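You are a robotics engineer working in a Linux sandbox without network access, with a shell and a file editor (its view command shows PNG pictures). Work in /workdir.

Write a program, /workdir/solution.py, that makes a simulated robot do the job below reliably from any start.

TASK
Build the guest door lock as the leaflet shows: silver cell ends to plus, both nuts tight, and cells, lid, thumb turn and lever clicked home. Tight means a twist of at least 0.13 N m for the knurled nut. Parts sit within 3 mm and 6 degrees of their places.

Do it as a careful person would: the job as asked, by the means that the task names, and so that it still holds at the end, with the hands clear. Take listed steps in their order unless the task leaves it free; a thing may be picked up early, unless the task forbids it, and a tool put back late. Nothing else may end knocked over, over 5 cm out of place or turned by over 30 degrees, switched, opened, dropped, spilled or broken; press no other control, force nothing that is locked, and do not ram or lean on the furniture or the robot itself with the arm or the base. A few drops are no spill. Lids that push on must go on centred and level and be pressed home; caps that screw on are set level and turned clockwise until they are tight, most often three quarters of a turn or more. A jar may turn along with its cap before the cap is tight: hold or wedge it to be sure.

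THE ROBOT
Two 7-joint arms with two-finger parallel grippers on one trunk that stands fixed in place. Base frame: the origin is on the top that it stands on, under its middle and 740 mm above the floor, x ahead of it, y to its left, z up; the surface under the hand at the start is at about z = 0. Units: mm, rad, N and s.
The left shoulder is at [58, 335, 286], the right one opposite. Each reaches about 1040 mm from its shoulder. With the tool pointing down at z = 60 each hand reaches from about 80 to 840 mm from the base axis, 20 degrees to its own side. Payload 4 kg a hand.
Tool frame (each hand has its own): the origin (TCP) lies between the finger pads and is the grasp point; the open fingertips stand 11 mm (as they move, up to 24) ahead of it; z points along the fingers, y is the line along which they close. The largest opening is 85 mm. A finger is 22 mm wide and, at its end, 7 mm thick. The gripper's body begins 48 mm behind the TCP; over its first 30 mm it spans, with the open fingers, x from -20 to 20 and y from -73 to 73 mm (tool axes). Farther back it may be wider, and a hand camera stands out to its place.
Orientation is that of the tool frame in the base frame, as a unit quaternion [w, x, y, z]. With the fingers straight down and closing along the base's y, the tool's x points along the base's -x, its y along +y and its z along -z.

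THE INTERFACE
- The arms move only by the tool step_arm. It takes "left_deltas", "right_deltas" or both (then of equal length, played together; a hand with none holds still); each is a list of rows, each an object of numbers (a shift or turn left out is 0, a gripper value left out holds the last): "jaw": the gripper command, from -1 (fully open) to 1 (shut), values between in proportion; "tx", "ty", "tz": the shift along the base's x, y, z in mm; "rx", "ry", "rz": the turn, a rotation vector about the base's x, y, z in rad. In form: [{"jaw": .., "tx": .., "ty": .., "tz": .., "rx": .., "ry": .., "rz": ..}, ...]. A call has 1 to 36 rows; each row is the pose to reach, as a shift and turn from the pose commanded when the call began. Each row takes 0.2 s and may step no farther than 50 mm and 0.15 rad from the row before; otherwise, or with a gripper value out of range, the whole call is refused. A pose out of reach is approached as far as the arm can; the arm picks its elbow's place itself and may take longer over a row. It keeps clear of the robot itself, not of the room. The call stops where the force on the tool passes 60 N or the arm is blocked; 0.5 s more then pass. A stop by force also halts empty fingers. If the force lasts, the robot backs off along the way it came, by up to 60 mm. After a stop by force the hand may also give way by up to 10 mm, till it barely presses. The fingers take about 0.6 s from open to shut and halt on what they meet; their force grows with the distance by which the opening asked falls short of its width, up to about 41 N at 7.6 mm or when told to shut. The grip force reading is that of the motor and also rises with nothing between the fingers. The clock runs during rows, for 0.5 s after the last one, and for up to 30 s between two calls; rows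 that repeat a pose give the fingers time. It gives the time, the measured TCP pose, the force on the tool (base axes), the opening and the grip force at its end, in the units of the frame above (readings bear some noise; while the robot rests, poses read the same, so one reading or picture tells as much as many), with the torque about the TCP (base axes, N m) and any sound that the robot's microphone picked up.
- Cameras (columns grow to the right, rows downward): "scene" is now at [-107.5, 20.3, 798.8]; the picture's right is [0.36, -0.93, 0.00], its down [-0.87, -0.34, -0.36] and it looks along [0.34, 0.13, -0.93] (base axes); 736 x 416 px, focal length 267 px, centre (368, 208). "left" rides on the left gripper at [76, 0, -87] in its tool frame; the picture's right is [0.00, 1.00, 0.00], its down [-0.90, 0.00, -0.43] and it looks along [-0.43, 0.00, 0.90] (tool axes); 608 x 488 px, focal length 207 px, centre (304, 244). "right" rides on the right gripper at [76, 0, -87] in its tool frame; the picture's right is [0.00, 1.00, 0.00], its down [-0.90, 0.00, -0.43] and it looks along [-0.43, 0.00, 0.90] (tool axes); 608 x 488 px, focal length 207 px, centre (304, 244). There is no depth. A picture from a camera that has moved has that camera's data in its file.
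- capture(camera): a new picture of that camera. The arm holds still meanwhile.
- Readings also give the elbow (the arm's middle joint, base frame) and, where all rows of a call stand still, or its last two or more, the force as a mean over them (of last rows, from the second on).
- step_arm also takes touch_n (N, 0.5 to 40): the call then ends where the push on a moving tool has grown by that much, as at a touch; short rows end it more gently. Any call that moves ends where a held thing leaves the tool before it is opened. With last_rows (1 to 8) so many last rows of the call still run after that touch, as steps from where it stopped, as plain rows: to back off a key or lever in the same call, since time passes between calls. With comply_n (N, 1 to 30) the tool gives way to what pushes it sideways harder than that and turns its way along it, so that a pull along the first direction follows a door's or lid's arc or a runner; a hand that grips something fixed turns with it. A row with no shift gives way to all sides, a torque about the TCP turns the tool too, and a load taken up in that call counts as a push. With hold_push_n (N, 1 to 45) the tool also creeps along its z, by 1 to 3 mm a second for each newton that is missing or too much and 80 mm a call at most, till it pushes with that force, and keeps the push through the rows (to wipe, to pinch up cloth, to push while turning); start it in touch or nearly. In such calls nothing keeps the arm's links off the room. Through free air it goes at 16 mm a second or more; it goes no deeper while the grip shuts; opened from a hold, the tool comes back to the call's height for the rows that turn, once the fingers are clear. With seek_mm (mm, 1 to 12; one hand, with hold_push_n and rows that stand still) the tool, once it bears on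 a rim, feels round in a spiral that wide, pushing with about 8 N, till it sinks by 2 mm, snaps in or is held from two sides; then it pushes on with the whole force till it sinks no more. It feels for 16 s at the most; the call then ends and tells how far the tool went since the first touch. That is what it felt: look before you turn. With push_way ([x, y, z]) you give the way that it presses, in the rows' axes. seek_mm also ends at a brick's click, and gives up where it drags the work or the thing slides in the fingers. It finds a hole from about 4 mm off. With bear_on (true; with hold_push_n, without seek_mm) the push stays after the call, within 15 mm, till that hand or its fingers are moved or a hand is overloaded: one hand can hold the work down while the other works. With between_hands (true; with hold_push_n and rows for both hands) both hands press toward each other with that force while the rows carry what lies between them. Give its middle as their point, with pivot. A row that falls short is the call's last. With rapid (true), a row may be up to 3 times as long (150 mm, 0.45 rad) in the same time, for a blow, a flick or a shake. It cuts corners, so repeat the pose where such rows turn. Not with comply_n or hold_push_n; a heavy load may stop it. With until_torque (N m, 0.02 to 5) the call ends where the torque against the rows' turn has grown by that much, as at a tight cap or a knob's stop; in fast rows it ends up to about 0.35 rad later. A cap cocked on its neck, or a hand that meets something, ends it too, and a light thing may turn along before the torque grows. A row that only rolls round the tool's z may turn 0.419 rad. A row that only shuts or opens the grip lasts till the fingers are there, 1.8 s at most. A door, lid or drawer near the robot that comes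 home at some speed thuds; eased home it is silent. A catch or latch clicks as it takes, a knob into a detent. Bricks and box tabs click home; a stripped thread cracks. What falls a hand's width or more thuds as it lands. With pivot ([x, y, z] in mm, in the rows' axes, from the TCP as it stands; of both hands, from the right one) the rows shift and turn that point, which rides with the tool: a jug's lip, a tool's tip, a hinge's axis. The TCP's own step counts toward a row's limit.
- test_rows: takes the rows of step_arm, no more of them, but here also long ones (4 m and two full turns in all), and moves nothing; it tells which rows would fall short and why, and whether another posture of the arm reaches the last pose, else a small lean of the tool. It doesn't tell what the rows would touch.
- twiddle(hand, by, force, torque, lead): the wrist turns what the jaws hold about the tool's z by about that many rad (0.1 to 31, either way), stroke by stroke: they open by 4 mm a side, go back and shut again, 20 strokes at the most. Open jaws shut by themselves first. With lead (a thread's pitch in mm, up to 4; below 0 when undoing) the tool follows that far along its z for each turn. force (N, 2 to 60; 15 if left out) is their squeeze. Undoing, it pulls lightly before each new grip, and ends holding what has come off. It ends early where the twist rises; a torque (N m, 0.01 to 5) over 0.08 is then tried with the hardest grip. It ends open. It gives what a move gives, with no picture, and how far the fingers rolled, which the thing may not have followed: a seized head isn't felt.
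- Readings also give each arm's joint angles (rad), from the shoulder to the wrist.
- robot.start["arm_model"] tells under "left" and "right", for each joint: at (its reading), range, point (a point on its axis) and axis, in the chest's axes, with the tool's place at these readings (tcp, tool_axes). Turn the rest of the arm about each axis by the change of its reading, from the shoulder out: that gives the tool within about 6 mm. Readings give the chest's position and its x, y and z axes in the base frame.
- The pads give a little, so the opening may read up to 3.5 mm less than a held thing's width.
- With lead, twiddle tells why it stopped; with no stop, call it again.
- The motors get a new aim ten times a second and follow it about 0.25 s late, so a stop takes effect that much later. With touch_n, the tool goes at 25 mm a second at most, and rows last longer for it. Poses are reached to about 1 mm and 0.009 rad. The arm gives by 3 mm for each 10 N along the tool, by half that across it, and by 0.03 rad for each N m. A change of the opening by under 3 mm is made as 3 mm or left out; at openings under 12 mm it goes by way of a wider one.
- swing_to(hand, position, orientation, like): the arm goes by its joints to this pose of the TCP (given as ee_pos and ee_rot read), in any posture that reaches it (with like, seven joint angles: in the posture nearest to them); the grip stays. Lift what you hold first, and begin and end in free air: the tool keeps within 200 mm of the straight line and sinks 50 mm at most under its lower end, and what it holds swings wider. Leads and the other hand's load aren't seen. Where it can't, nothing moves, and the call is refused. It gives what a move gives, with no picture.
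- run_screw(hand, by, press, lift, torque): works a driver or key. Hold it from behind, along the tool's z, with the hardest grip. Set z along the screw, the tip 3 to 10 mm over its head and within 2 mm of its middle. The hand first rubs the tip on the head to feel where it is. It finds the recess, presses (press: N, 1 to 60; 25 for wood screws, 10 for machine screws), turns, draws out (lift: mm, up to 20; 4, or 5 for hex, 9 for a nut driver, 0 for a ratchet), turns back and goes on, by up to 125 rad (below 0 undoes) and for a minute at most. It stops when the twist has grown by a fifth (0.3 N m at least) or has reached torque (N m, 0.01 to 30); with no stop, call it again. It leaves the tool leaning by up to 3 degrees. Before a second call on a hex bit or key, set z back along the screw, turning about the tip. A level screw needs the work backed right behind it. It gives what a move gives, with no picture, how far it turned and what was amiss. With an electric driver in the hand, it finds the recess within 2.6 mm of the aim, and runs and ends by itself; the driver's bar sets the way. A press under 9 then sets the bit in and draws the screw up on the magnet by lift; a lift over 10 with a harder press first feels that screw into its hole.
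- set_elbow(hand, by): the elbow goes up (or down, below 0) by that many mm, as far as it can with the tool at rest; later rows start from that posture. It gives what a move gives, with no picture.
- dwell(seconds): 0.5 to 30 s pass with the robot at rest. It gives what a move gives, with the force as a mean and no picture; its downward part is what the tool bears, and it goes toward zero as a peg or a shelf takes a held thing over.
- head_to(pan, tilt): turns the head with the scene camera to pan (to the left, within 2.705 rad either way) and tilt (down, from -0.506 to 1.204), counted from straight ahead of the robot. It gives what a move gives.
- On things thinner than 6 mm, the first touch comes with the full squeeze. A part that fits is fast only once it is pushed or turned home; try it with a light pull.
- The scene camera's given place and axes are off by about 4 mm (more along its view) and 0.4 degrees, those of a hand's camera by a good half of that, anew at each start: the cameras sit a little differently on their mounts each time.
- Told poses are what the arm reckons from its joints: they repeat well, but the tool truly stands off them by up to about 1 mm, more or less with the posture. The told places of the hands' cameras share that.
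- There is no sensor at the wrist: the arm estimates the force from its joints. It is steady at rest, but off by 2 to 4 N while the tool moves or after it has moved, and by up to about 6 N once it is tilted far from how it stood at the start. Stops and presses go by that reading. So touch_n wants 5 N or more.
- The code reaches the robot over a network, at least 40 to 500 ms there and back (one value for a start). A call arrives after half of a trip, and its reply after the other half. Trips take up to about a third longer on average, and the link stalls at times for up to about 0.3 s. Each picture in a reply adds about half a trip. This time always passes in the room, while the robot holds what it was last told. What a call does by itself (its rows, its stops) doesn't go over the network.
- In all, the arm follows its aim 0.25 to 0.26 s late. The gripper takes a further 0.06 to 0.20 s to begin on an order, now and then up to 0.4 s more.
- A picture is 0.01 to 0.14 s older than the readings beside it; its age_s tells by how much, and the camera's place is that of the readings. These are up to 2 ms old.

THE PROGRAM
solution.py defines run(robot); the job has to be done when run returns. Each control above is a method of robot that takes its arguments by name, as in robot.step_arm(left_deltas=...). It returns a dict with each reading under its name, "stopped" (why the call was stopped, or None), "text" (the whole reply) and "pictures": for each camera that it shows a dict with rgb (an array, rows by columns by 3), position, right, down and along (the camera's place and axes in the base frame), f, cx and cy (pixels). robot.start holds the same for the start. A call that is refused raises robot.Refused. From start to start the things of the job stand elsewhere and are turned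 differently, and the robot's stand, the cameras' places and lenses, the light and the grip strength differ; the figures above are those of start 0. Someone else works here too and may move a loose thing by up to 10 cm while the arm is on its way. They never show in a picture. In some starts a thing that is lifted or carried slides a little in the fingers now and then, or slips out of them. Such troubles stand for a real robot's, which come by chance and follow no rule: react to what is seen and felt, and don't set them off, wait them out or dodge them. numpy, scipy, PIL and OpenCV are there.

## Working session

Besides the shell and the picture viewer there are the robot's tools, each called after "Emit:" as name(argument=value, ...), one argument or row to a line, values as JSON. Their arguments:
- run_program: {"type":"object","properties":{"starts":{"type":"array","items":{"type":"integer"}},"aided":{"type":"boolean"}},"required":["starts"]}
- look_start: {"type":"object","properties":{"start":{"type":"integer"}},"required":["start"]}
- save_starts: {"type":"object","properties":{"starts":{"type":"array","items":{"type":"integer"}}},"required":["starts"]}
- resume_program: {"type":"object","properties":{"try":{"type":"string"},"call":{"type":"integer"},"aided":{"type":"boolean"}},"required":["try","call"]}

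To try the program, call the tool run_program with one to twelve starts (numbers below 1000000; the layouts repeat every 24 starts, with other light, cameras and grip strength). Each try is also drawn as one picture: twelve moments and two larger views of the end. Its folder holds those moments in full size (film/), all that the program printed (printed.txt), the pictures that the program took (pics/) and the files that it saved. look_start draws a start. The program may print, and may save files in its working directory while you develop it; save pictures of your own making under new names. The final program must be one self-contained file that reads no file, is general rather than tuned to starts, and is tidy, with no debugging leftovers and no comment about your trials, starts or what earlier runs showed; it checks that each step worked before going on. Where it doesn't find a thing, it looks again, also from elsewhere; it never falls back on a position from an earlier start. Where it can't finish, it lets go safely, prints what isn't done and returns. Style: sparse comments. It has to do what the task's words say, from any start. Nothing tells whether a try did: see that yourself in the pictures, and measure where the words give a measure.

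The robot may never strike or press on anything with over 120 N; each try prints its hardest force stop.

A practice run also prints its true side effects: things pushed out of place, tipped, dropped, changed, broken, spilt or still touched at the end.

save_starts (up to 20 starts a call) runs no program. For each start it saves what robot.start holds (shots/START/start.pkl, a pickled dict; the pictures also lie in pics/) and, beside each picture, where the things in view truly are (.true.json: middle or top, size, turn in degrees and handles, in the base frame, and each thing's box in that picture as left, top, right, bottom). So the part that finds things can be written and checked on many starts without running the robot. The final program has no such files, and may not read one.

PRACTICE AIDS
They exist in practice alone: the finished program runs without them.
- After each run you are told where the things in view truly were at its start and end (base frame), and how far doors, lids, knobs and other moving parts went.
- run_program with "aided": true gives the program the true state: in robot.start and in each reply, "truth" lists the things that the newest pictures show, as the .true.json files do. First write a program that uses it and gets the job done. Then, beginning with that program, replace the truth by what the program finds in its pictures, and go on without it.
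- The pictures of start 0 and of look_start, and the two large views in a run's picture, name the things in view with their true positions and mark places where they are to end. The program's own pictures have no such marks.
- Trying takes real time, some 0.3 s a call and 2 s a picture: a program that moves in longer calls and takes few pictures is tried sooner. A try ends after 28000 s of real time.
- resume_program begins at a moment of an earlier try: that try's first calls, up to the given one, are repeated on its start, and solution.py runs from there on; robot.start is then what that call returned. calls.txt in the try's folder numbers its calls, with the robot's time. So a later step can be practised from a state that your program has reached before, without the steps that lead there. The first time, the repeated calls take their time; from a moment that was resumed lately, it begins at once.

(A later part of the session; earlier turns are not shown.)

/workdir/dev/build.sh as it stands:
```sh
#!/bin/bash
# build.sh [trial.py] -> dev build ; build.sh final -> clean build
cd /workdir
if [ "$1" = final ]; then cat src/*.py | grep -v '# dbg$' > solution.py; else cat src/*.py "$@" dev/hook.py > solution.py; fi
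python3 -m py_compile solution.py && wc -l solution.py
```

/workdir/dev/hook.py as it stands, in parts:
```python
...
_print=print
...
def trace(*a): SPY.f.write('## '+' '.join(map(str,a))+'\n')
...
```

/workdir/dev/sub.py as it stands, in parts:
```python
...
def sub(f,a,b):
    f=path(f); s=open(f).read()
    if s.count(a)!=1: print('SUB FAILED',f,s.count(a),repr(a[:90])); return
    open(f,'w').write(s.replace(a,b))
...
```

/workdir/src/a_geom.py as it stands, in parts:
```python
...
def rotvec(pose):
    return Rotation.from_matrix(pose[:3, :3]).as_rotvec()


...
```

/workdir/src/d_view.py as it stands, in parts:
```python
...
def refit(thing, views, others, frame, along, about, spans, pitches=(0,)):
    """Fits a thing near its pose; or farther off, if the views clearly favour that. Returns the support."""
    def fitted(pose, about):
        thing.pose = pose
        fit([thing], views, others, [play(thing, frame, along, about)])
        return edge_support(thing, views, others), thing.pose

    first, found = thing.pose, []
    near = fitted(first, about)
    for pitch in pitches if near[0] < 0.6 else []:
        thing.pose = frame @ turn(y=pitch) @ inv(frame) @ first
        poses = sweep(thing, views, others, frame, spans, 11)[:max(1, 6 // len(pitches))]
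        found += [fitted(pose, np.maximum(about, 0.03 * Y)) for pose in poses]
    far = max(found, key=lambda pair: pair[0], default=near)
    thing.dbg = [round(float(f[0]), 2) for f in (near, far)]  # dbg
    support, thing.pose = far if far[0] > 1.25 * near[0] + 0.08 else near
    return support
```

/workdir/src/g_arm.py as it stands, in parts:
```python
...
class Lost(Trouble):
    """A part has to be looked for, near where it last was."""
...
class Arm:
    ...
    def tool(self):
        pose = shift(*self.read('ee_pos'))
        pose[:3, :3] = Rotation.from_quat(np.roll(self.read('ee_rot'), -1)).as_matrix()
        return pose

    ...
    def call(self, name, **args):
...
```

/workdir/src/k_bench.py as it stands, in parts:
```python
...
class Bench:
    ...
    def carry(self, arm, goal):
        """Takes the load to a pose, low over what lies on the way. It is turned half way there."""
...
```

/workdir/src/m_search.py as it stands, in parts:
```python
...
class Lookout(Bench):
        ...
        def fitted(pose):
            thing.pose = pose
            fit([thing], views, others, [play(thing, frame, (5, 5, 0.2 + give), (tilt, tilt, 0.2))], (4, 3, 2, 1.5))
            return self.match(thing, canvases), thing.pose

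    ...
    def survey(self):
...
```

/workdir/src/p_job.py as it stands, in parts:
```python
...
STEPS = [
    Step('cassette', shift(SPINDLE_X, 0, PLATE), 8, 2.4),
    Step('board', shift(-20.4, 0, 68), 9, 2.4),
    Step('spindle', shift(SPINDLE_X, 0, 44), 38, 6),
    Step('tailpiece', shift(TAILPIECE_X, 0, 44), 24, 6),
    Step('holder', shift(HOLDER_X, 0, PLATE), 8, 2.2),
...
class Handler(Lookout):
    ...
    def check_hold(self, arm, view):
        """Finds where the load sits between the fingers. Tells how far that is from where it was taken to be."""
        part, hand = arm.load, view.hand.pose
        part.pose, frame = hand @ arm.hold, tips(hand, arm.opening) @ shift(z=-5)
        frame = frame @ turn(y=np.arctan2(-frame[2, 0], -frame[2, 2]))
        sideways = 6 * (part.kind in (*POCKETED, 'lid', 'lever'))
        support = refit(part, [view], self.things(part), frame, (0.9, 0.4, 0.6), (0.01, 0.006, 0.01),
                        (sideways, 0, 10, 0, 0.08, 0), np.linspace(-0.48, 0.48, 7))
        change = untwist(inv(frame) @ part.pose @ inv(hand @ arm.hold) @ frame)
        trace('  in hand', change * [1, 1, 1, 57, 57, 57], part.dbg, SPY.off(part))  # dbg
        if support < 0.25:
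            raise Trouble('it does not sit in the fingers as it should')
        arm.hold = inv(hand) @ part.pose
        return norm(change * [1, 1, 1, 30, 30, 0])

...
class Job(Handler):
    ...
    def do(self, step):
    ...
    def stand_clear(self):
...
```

```bash
cd /workdir; cat src/a_geom.py src/b_shape.py src/c_models.py src/c2_grip.py
```

```text
"""Builds the guest door lock. Lengths are in mm; poses are 4 x 4 matrices in the base frame."""
import contextlib
import functools
import itertools
from collections import namedtuple
from types import SimpleNamespace

import cv2
import numpy as np
from numpy import pi, radians
from numpy.linalg import inv, norm
from scipy.ndimage import distance_transform_edt, maximum_filter, minimum_filter, uniform_filter1d
from scipy.optimize import linprog
from scipy.spatial.distance import cdist
from scipy.spatial.transform import Rotation

# ---------------------------------------------------------------- geometry

UP = np.array([0.0, 0.0, 1.0])


def turn(x=0.0, y=0.0, z=0.0):
    pose = np.eye(4)
    pose[:3, :3] = cv2.Rodrigues(np.array([x, y, z], float))[0]
    return pose


def shift(x=0.0, y=0.0, z=0.0):
    pose = np.eye(4)
    pose[:3, 3] = x, y, z
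    return pose


def flat(x, y, z, yaw):
    return shift(x, y, z) @ turn(z=yaw)


def apply(pose, points):
    return np.asarray(points, float) @ pose[:3, :3].T + pose[:3, 3]


def rotvec(pose):
    return Rotation.from_matrix(pose[:3, :3]).as_rotvec()


def twist(step):
    return shift(*step[:3]) @ turn(*step[3:])


def untwist(pose):
    return np.r_[pose[:3, 3], rotvec(pose)]


def yaw_of(pose):
    return np.arctan2(pose[1, 0], pose[0, 0])


def wrap(angle, period=2 * pi):
    return (angle + period / 2) % period - period / 2


def unit(v):
    return v / (norm(v, axis=-1, keepdims=True) + 1e-12)


def tilted(way):
    """The least turn that takes z to that direction."""
    axis = np.cross(UP, way)
    return turn(*(unit(axis) if axis.any() else np.array([1, 0, 0])) * np.arccos(np.clip(unit(way)[2], -1, 1)))


def raised(pose, dz):
    return shift(z=dz) @ pose


def angle_between(a, b):
    return norm(rotvec(a @ inv(b)))


DOWN = turn(y=pi)

# ---------------------------------------------------------------- shapes

# A box, or with an axis a cylinder. Its edges count in a fit with the weight "trust".
Solid = namedtuple('Solid', 'lo hi stuff axis trust')


def from_to(span):
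    """A span is (from, to) or a half width."""
    return span if np.ndim(span) else (-span, span)


def box(x, y, z, stuff, axis=None, trust=1.0):
    spans = np.array([from_to(span) for span in (x, y, z)], float)
    return Solid(spans.min(1), spans.max(1), stuff, axis, trust)


def post(x, y, radius, z, stuff, trust=1.0):
    return box((x - radius, x + radius), (y - radius, y + radius), z, stuff, 2, trust)


def hood(x, y, z, end, stuff):
    """A thin shell that is open below and at one end."""
    return [box(x, y, (z - 2, z), stuff), box((end * (x - 2), end * x), y, (0, z - 2), stuff),
            *[box((end * (x - 2), -end * x), (s * (y - 2), s * y), (0, z - 2), stuff) for s in SIGNS]]


def on(z):
    """The span of a mark on a face at height z."""
    return z, z + 0.05


class Shape:
    def __init__(self, solids, spacing=1.5):
        self.solids = solids
        self.spacing = spacing
        self.lo = np.array([s.lo for s in solids])
        self.hi = np.array([s.hi for s in solids])
        self.stuff = np.array([STUFFS.index(s.stuff) for s in solids])
        self.bulky = (self.hi - self.lo).min(1) > 0.1
        self.low, self.high = self.lo.min(0), self.hi.max(0)
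        self.middle, self.radius = (self.low + self.high) / 2, norm(self.high - self.low) / 2
        self.balance = np.average((self.lo + self.hi) / 2, 0, (self.hi - self.lo).prod(1))

    def cast(self, eye, rays):
        """For unit rays from the eye: how far they go, and the solid and face they meet."""
        best, met = np.full(len(rays), np.inf), np.zeros(len(rays), int)
        faces = np.zeros(len(rays), int)
        rays = np.where(np.abs(rays) < 1e-9, 1e-9, rays)
        for i, s in enumerate(self.solids):
            a, b = (s.lo - eye) / rays, (s.hi - eye) / rays
            enter, leave = np.minimum(a, b), np.maximum(a, b).min(1)
            face, enter = enter.argmax(1), enter.max(1)
            if s.axis is not None:
                across = [k for k in range(3) if k != s.axis]
                start, way = (eye - (s.lo + s.hi) / 2)[across], rays[:, across]
                radius = (s.hi - s.lo)[across].mean() / 2 - 0.01
                a, b = (way ** 2).sum(1), way @ start
                gap = b * b - a * (start @ start - radius ** 2)
                root = np.sqrt(np.maximum(gap, 0))
                face = np.where((-b - root) / a > enter, 3, face)
                enter = np.maximum(enter, (-b - root) / a)
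                leave = np.where(gap > 0, np.minimum(leave, (root - b) / a), -np.inf)
            hit = (enter < leave) & (enter > 0) & (enter < best)
            best[hit], met[hit], faces[hit] = enter[hit], i, face[hit]
        return best, met, faces

    def edges(self, eye):
        """Points on the edges and outlines, with their directions, solids and edge numbers."""
        found = []
        for i, s in enumerate(self.solids):
            if not s.trust:
                continue
            size, unit = s.hi - s.lo, np.eye(3)
            ends = [(1,) if size[k] < 0.1 else (0, 1) for k in range(3)]
            lines = []
            if s.axis is None:
                for k in range(3):
                    u, v = (k + 1) % 3, (k + 2) % 3
                    lines += [(k, a * unit[u] + b * unit[v]) for a in ends[u] for b in ends[v]]
            else:
                k, u, v = s.axis, (s.axis + 1) % 3, (s.axis + 2) % 3
                angles = np.linspace(0, 2 * pi, max(12, int(pi * size[u] / self.spacing)), False)
                cos, sin = np.cos(angles)[:, None], np.sin(angles)[:, None]
                ring = (1 + cos) / 2 * unit[u] + (1 + sin) / 2 * unit[v]
                found += [(s.lo + (ring + a * unit[k]) * size, cos * unit[v] - sin * unit[u], i)
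                          for a in ends[k]]
                off = eye - (s.lo + s.hi) / 2
                spread = np.arccos(min(1.0, size[u] / 2 / (np.hypot(off[u], off[v]) + 1e-9)))
                for a in np.arctan2(off[v], off[u]) + np.array([-spread, spread]):
                    lines.append((k, (1 + np.cos(a)) / 2 * unit[u] + (1 + np.sin(a)) / 2 * unit[v]))
            for k, corner in lines:
                if size[k] > 2.5:
                    count = int(np.clip(size[k] / self.spacing, 2, 50))
                    along = np.linspace(1, size[k] - 1, count)[:, None] * unit[k]
                    found.append((s.lo + corner * size + along, np.tile(unit[k], (count, 1)), i))
        counts = [len(f[0]) for f in found]
        return (np.vstack([f[0] for f in found]), np.vstack([f[1] for f in found]),
                np.repeat([f[2] for f in found], counts), np.repeat(np.arange(len(found)), counts))

    def skin(self):
        """Points on the surface, closer together on small solids."""
        found = []
        for s in itertools.compress(self.solids, self.bulky):
            half = (s.hi - s.lo) / 2
            spacing = np.clip(np.median(half) / 2.2, 3, 10)
            grid = np.meshgrid(*[np.linspace(-1, 1, int(2 * h / spacing) + 2) for h in half])
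            points = np.stack(grid, -1).reshape(-1, 3)
            points = points[np.abs(points).max(1) == 1]
            if s.axis is not None:
                across = [k for k in range(3) if k != s.axis]
                points[:, across] /= np.maximum(norm(points[:, across], axis=1), 1)[:, None]
            found.append(s.lo + (1 + points) * half)
        points = np.vstack(found)
        return points[self.distance(points) > -0.3]

    def distance(self, points):
        """How far the points are from the shape; below 0 inside it."""
        best = np.full(len(points), np.inf)
        for s in itertools.compress(self.solids, self.bulky):
            off, half = np.abs(points - (s.lo + s.hi) / 2), (s.hi - s.lo) / 2
            if s.axis is None:
                out = off - half
            else:
                u, v = (s.axis + 1) % 3, (s.axis + 2) % 3
                out = np.c_[np.hypot(off[:, u], off[:, v]) - half[u], off[:, s.axis] - half[s.axis]]
            best = np.minimum(best, norm(np.maximum(out, 0), axis=1) + np.minimum(out.max(1), 0))
        return best


class Thing:
    def __init__(self, kind, pose, shape=None):
        self.kind, self.pose, self.shape = kind, pose, shape or SHAPES[kind]

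    @property
    def middle(self):
        return apply(self.pose, self.shape.middle)

    @property
    def skin(self):
        return apply(self.pose, self.shape.skin)

    def cast(self, eye, rays, limits):
        """The rays that meet the thing within their limits, how far they go, and the stuff and face they meet."""
        off, back = self.middle - eye, inv(self.pose)
        near = np.flatnonzero(off @ off - (rays @ off) ** 2 < self.shape.radius ** 2)
        if not len(near):
            return near, near, near, near
        far, met, face = self.shape.cast(apply(back, eye), rays[near] @ back[:3, :3].T)
        hit = far < limits[near]
        return near[hit], far[hit], self.shape.stuff[met[hit]], face[hit]

    def gap(self, points, enough=15.0):
        """The least distance from the points, as far as it is under enough."""
        local = apply(inv(self.pose), points)
        local = local[((local > self.shape.low - enough) & (local < self.shape.high + enough)).all(1)]
        return min(enough, self.shape.distance(local).min()) if len(local) else enough

# ---------------------------------------------------------------- the kit
# Each thing's origin lies under its middle. The door's x runs towards the cells, its y towards its label.

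STUFFS = ['table', 'door', 'wood', 'brass', 'green', 'blue', 'red', 'steel', 'grey', 'black', 'white']
LETTERS = (70, 25)
WORK_AREA = (350, 600)
TOP, PLATE, COVER_TOP = 60.0, 64.0, 86.0
SPINDLE_X, TAILPIECE_X, STUD_XS = -101.4, -57.4, (-140.5, 15.6)
SIGNS = (-1, 1)
SHAPES = {
    'door': Shape([
        box(185, (-60, 70), (16, TOP), 'door'),
        box(151.4, 24, (TOP, PLATE), 'steel'),
        box((91.7, 148.3), (41.7, 58.3), on(TOP), 'white'),
        *[box((s * 132, s * 168), (-80, 90), (0, 16), 'wood', trust=0) for s in SIGNS],
        box((-113, -89), (-68, -60), (30, 46), 'brass', trust=0),
        box((SPINDLE_X - 24, SPINDLE_X + 24), 24, (PLATE, 68), 'steel', trust=0),
        *[box((48, 138), (s * 22.5, s * 24), (PLATE, 67.5), 'steel', trust=0) for s in SIGNS],
        *[post(x, y, 3.45, (PLATE, 68), 'brass') for x, y in ((-36.4, 14), (-36.4, -14), (-4.4, 7), (-4.4, -14))],
        *[post(x, y, 1.5, (68, 73), 'brass', 0) for x, y in ((-36.4, -14), (-4.4, 7))],
        *[post(x, 0, 3.9, (PLATE, 83.3), 'steel') for x in STUD_XS],
        *[post(x, 0, 2.3, (83.3, 95), 'steel', 0.3) for x in STUD_XS],
    ]),
    'cassette': Shape([
        box(20, 20, (0, 12), 'grey'),
        post(0, 0, 13, (12, 14), 'brass'),
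        box(5.7, 5.7, on(14), 'black', trust=0.2),
    ]),
    'board': Shape([
        box(22, 21, (0, 1.5), 'green'),
        box(8.9, 9.8, (1.5, 12.6), 'steel'),
        box((-6, 11.6), (14.4, 18.8), (1.5, 5), 'white'),
        *[box((x - 3, x + 3), (y - 2.5, y + 2.5), (1.5, 2.6), 'black', trust=0.7)
          for x, y in ((-17, 10), (-17, 0), (0, -16), (15, -8))],
    ]),
    'block': Shape([box(75, 20, (0, 26), 'wood')]),
    'spindle': Shape([box(4, 4, (0, 70), 'steel')]),
    'tailpiece': Shape([box(3, 3, (0, 56), 'brass')]),
    'holder': Shape([
        box((-53.5, 58.5), 22, (0, 2.4), 'black'),
        *[box((2.5 + s * 54.2, 2.5 + s * 56), 22, (2.4, 13.6), 'black') for s in SIGNS],
        *[box((-51.7, 56.7), (s * 19.8, s * 22), (2.4, 11.4), 'black') for s in SIGNS],
        box((1.5, 3.5), 19.8, (2.4, 13.4), 'black', trust=0.5),
        box((-51.7, 56.7), 3, (2.4, 10.2), 'black', trust=0.5),
        box((-58.5, -53.5), 6, (0, 6.5), 'red'),
    ]),
    'cell': Shape([
        box((-25, 12), 7, (0, 14), 'blue', 0),
        box((12, 25), 7, (0, 14), 'steel', 0),
    ]),
    'cover': Shape([
        *hood(91.5, 28, 26, -1, 'brass'),
        *[post(x, 0, radius, on(26), 'black') for x, radius in ((-76.7, 2.7), (-38.4, 6.9), (5.6, 5.4), (79.3, 2.9))],
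    ]),
    'nut': Shape([
        post(0, 0, 8.6, (0, 12.1), 'steel'),
        post(0, 0, 7.6, (12.1, 13.3), 'steel', 0.3),
    ], spacing=0.8),
    'lid': Shape(hood(62.7, 27.8, 26, 1, 'grey')),
    'thumb turn': Shape([
        post(0, 0, 11.8, (0, 6), 'brass'),
        box(17, 6.1, (6, 20.8), 'brass'),
        box(15.8, 4.8, (20.8, 22), 'brass', trust=0.3),
    ]),
    'lever': Shape([
        post(0, 0, 12.9, (0, 44.6), 'brass'),
        box(9.2, (5, 113), (35, 42.4), 'brass'),
        box(6.3, (5, 115), (32.2, 44.7), 'brass'),
    ]),
    'rest': Shape([box(66.5, 20, (0, 8.5), 'wood')]),
    'prop': Shape([box(6.5, 12, (0, 31.5), 'wood'), box((-109.5, -103.5), 3, (0, 11.5), 'steel')]),
}
FOLDS = {'cassette': 4, 'spindle': 4, 'tailpiece': 4, 'nut': 12, 'thumb turn': 2, 'block': 2, 'rest': 2}
# Which of its own directions a thing can have up as it lies. The first is how it is laid out.
X, Y, Z = np.eye(3)
RESTS = {
    'cassette': [Z, -Z, X], 'board': [Z, -Z], 'spindle': [X, Z], 'tailpiece': [X, Z], 'holder': [Z, -Z, Y, -Y],
    'cell': [Z], 'cover': [Z, -Z, Y, -Y], 'nut': [Z, -Z, X], 'lid': [Z, -Z, Y, -Y],
    'thumb turn': [Z, -Z, Y - 0.38 * Z, X], 'lever': [X - Y / 31, -X - Y / 31, -Z, Z - 0.315 * Y],
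    'block': [Z], 'rest': [Z], 'prop': [],
}
KIT = [*RESTS, 'cell', 'cell', 'cell', 'nut', 'rest']
PINS = ('spindle', 'tailpiece')
PRINTED = {'lid': 26, 'holder': 2.4}  # the heights of faces with print on them
# Things that stand in or on another, and where.
STANDS = {'spindle': ('block', shift(-50, 0, 6)), 'tailpiece': ('block', shift(z=6)), 'prop': ('rest', shift(60, 0, 8.5))}


def alike(kind):
    """The turns that leave a thing looking the same."""
    count = FOLDS.get(kind, 1)
    turns = [turn(z=2 * pi * k / count) for k in range(count)]
    if kind in PINS:
        turns += [shift(z=SHAPES[kind].high[2]) @ turn(x=pi) @ same for same in turns]
    return turns


def lying(kind, up):
    """The pose of a thing that lies on z = 0 with its middle over the origin."""
    shape = SHAPES[kind]
    pose = tilted(up).T @ shift(*-shape.middle)
    return raised(pose, -apply(pose, shape.skin)[:, 2].min())


def tipped(kind, ups):
    """Which of its directions a thing has up once it has tipped over, for each that it has up when let go."""
    points = SHAPES[kind].skin - SHAPES[kind].balance
    for _ in range(70):
        low = points[(ups @ points.T).argmin(-1)]
        ups = unit(ups + 0.03 * unit(low - (low * ups).sum(-1, keepdims=True) * ups))
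    rests = np.array([same[:3, :3] @ unit(up) for up in RESTS[kind] for same in alike(kind)])
    return rests[(ups @ rests.T).argmax(-1)]


def settled(kind, pose, up):
    """The pose on the bench that a thing falls into, to end with that direction of its own up."""
    centre = apply(pose, SHAPES[kind].middle)
    pose = shift(*centre) @ tilted(pose[:3, :3] @ up).T @ shift(*-centre) @ pose
    return raised(pose, -apply(pose, SHAPES[kind].skin)[:, 2].min())


def tip_reach(opening):
    """How far the fingertips stand ahead of the TCP."""
    return float(np.interp(opening, [0, 8, 21, 42, 64, 85], [24.4, 24.7, 24.5, 22.6, 18.3, 11.2]))


@functools.cache
def gripper(opening):
    half, tip = opening / 2, tip_reach(opening)
    solids = [box(20, 42, (-103, -48), 'black', trust=0),
              box((-55, -20), 18, (-125, -85), 'black', trust=0),
              box((60, 99), 18, (-135, -88), 'black', trust=0),
              box((-45, 85), 50, (-178, -133), 'white', trust=0),
              post(0, 0, 40, (-135, -100), 'black', 0),
              post(0, 0, 46, (-310, -178), 'white', 0)]
    for s in SIGNS:
        solids += [box(11, (s * half, s * (half + 6.7)), (tip - 37.5, tip), 'black'),
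                   box(9, (s * (half + 6), s * (half + 13)), (tip - 40, tip - 6), 'black', trust=0),
                   box(14.5, (s * (half + 1), s * (half + 20)), (tip - 50, tip - 36), 'black', trust=0),
                   box(14.5, (s * (half + 10), s * (half + 35)), (tip - 62, tip - 44), 'black', trust=0),
                   box(19.5, (s * (half / 2 + 1), s * (half / 2 + 47)), (-62, tip - 56), 'black', trust=0),
                   box(19.5, (s * 10, s * 72), (-90, -55), 'black', trust=0)]
    return Shape(solids)
```

```bash
cd /workdir/dev; ./p <<'EOF'
from sub import *
sub('d',"if far[0] > 1.25 * near[0] + 0.08 else near","if far[0] - near[0] > max(0.17, 0.25 * near[0] + 0.08) else near")
sub('p',"        if support < 0.25:\n","        if support < (0.17 if part.kind == 'thumb turn' else 0.25):  # Its edges are faint against the cover.\n")
EOF
cat t5.py; cat hook.py; cat sub.py
```

```text
def upset(job, kind, rng, over):
    part=job.hunt(kind)[0]
    angle=rng.choice([1.0,1.5,2.15,2.15])
    for _ in range(3):
        source=Station(job,part,part.pose,(14,7))
        want=max(0,angle-1.35)
        G=[g for g in GRIPS[kind] if g.cost<3.1 and source.least(g)<99 and source.least(g)>7*(want-0.1)**2*(want>0.1)-1e-6]
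        ways=best_ways(job.arms,G,source,count=30) or best_ways(job.arms,GRIPS[kind],source,count=30)
        opts=[]
        spots=job.free_spots(part)
        for c,(w,) in ways[:12]:
            for _ in range(40):
                xy=apply(job.door.pose,(rng.uniform(-150,150),rng.uniform(-35,35),0))[:2] if over else spots[rng.integers(6)]
                for ph in np.linspace(-1.35,1.35,19):
                    held=turn(y=ph)@DOWN@inv(w.grip.tool)
                    rot=np.arccos(np.clip(held[2,:3]@w.part[2,:3],-1,1))
                    opts.append((abs(rot-angle)+0.01*rng.random()+0.01*c,w,xy,ph,rng.uniform(-pi,pi)))
        H=job.relief(part); pick=None
        for _,w,xy,ph,yaw in sorted(opts,key=lambda o:o[0])[:1500]:
            tool=flat(0,0,0,yaw)@turn(y=ph)@DOWN
            tool=shift(*xy-apply(tool@inv(w.grip.tool),part.shape.middle)[:2],0)@tool
            P=apply(tool,np.vstack([gripper(85.).skin,apply(inv(w.grip.tool),part.shape.skin)]))
            low=apply(tool@inv(w.grip.tool),part.shape.skin)[:,2].min()
            tool=raised(tool,max((maximum_filter(H,5)[cells_of(P)]-P[:,2]).max()+10,-low+rng.uniform(20,60)))
            if tool[2,3]<230 and w.arm.posture(aloft(tool),tool)[1]<4 and job.crowding(tool,85,part)<1: pick=w,tool; break
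        if not pick: trace('UPSET none'); return
        w,tool=pick
        if job.approach(part,w): job.grasp(part,w); break
    else: return
    job.carry(w.arm,tool)
    w.arm.load=None; w.arm.rows([w.arm.tool]*6,85)
    trace('UPSET',kind,'over' if over else '','rot %.2f'%np.arccos(np.clip(part.pose[2,:3]@w.part[2,:3],-1,1)),part.middle)
    unstopped(w.arm.move(raised(w.arm.tool,40)))
    job.look_for(part)

class Ready(BaseException): pass
def trial(robot):
    globals()['CAP']=2300
    job = Job(robot); globals()['JOB']=job
    rng=np.random.default_rng(int(robot.start['pictures']['scene']['rgb'].sum()))
    res=[]
    job.survey()
    for k in (4,5,6,9): job.do(STEPS[k])
    nuts=sorted(job.hunt('nut'),key=lambda t:abs(norm(t.middle[:2])-400))
    for t in nuts[1:]: job.loose.remove(t); job.fitted.append(t)
    plan=job.plan
    def my(step):
        part,how,ways=plan(step)
        if how=='direct' and part.middle[2]<30: raise Ready(SPY.off(part))
        return part,how,ways
    job.plan=my
    for n in range(4):
        if SPY.last['time']>1500: break
        t0=SPY.last['time']
        try:
            job.bad_tools=[]
            try: upset(job,'nut',rng,n%2==1)
            except Trouble as e: trace('UPSET trouble',e); job.recover(getattr(e,'part',None))
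            job.do(STEPS[11]); res.append('fitted'); break
        except Ready as e: trace('READY',e); res.append('%s/%.0f'%(str(e).split('tilt')[-1].split()[:1],SPY.last['time']-t0))
        except Trouble as e: trace('FAIL',e); res.append('FAIL'); break
    _print(*res)
    job.stand_clear()


import pickle as _pk, time as _tm, traceback as _tb
Lookout.log=type('L',(),{'append':lambda s,x:0})()
NAMES={'spring cassette':'cassette','lock circuit board':'board','square spindle':'spindle','brass tailpiece':'tailpiece','cell holder':'holder','lock cover':'cover','lock cell':'cell','knurled nut':'nut','battery lid':'lid','thumb turn':'thumb turn','door lever':'lever','lever rest':'rest','cell rest':'rest','spindle block':'block'}
def _snap():
    j=globals().get('JOB')
    if not j or not j.door: return None
    ls=lambda T:[(t.kind,t.pose) for t in T]
    return dict(door=j.door.pose,fitted=ls(j.fitted),loose=ls(j.loose),missing=ls(j.missing),clutter=j.clutter.astype('f2'),fixtures=j.fixtures,
        arms=[(a.camera.pose,j.loose.index(a.load) if a.load in j.loose else None,a.hold,a.parked) for a in j.arms])
class _Cap(BaseException): pass
class _Spy:
    def __init__(s, robot):
        s._r=robot; s.start=robot.start; s.Refused=robot.Refused; s.k=0; s.lf=open('log.pkl','wb'); _pk.dump(robot.start,s.lf); s.last=robot.start; s.n=0; s.truth=robot.start.get('truth'); s.f=open('trace.txt','w'); s.t0=_tm.time()
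    def off(s,part):
        c=[t for t in s.truth or [] if NAMES.get(t['name'])==part.kind]
        if not c: return ''
        t=min(c,key=lambda t:norm(part.middle-t['centre']))
        return f"TRUE{np.round(t['centre']-part.middle,1)} yaw{t['yaw']} tilt{t['tilt']} z{t['foot_top_z']}"
    def __getattr__(s,name):
        def f(**k):
            if s.last['time']>globals().get('CAP',2500) or _tm.time()-s.t0>4500: _print('CAP reached'); raise _Cap()
            try: r=getattr(s._r,name)(**k)
            except s.Refused as e:
                s.f.write(f'   REFUSED {name} {e}\n'); raise
            s.n+=1
            if r.get('truth') is not None: s.truth=r['truth']
            if name=='capture':
                c=k['camera']; _pk.dump(dict(n=s.n,h=c,pic=r['pictures'][c],last={a:b for a,b in s.last.items() if a not in('pictures','text','arm_model')},truth=r.get('truth'),tag=globals().get('TAG'),job=_snap()),s.lf); s.lf.flush(); s.k+=1
                s.f.write(f'{s.n} capture {c} #{s.k-1}\n')
            elif name=='test_rows': s.f.write(f"{s.n} test {r['text'][:150]}\n")
            else:
                s.last=r; h=k.get('hand') or ('left' if 'left_deltas' in k else 'right')
                known=('time','left_','right_','chest','head pan','left joints','right joints')
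                extra=' | '.join(l for l in r['text'].split('\n') if not l.startswith(known))
                o={a:b for a,b in k.items() if not a.endswith('deltas') and a not in('hand','like','orientation','position')}
                s.f.write(f"{s.n} t{r['time']} {name[:5]} {h[0]} {o or ''} p{r[h+'_ee_pos']} F{r[h+'_contact_force']} w{r[h+'_opening']} g{r[h+'_finger_force']} ey{r[h+'_elbow'][1]} {extra.replace('the force on the tool changed by as much as was asked','TOUCH').split('; the commanded')[0][:330]}\n")
            s.f.flush()
            return r
        return f
_print=print
def print(*a):
    (_print if str(a[0]).startswith(('The lock','Stopped')) else len)(' '.join(map(str,a))[:90]); SPY.f.write('## '+' '.join(map(str,a))+'\n')
def trace(*a): SPY.f.write('## '+' '.join(map(str,a))+'\n')
_run=run
def run(robot):
    global SPY
    SPY=_Spy(robot); np.set_printoptions(precision=2,suppress=True,linewidth=170)
    try: globals().get('trial',_run)(SPY)
    except _Cap: pass
    finally:
        import resource; _print('real %.0f s, cpu %.0f s, %d MB'%(_tm.time()-SPY.t0,_tm.process_time(),resource.getrusage(0).ru_maxrss/1024))
import glob
def path(f): return f if f.startswith('/') else glob.glob(f'/workdir/src/{f}_*.py')[0]
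def sub(f,a,b):
    f=path(f); s=open(f).read()
    if s.count(a)!=1: print('SUB FAILED',f,s.count(a),repr(a[:90])); return
    open(f,'w').write(s.replace(a,b))
def put(f,first,nxt,text):
    """replace from first up to (not including) nxt"""
    f=path(f); s=open(f).read()
    try: a=s.index(first); b=s.index(nxt,a+5) if nxt else len(s)
    except ValueError: print('PUT FAILED',f,first,nxt); return
    open(f,'w').write(s[:a]+text+s[b:])
```

```bash
cd /workdir/dev; cp -r ../src ../old/src10; cat > t7.py <<'EOF'
def trial(robot):
    globals()['CAP']=3300
    job = Job(robot); globals()['JOB']=job
    rng=np.random.default_rng(int(robot.start['pictures']['scene']['rgb'].sum()))
    want=[False]; carry=job.carry
    def my(arm,goal):
        if not want[0]: return carry(arm,goal)
        rows=arm.rows
        def cut(poses,opening=None,**o):
            if not want[0] or (poses[-1] is not goal and rng.random()<0.55) or len(poses)<3: return rows(poses,opening,**o)
            want[0]=False; k=int(rng.integers(2,len(poses))); part=arm.load
            if k>30: rows(poses[:k-20]); poses=poses[k-20:]; k=20
            poses=(poses+[poses[-1]]*2)[:k+2]; start=arm.tool; R=[]
            for n,pose in enumerate(poses):
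                R.append(dict(zip(('tx','ty','tz','rx','ry','rz'),map(float,np.r_[pose[:3,3]-start[:3,3],rotvec(pose@inv(start))]))))
                if n>=k: R[-1]['jaw']=float(np.clip(1-(arm.opening+8)/42.5,-1,1))
            arm.load=None; arm.call('step_arm',**{arm.side+'_deltas':R}); part.pose=arm.tool@arm.hold
            trace('DROP',part.kind,part.middle)
            raise Lost(part,'it slipped out')
        arm.rows=cut
        try: carry(arm,goal)
        finally: del arm.rows
    job.carry=my
    job.survey(); res=[]
    for kind,keep in (('cell',2),('nut',1)):
        T=[t for t in job.loose if t.kind==kind]
        for t in T[keep:]: job.loose.remove(t); job.fitted.append(t)
    try:
        for k,step in enumerate(STEPS):
            if k in (7,8,11): continue
            globals()['TAG']=step.kind; want[0]=d=rng.random()<(0.45 if step.kind=='cell' else 0.72); t0=SPY.last['time']
            try: job.do(step); res.append(step.kind[:3]+'*'*d)
            except Trouble as e:
                trace('FAIL',step.kind,e); res.append(step.kind[:3]+'FAIL')
                if step.kind in ('cassette','holder','cover'): break
                job.stand_clear()
    finally: _print(*res)
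    job.stand_clear()
EOF
sed -i 's/_tm.time()-s.t0>4500/_tm.time()-s.t0>4800/' hook.py; ./build.sh dev/t7.py
```

```text
2274 solution.py
```

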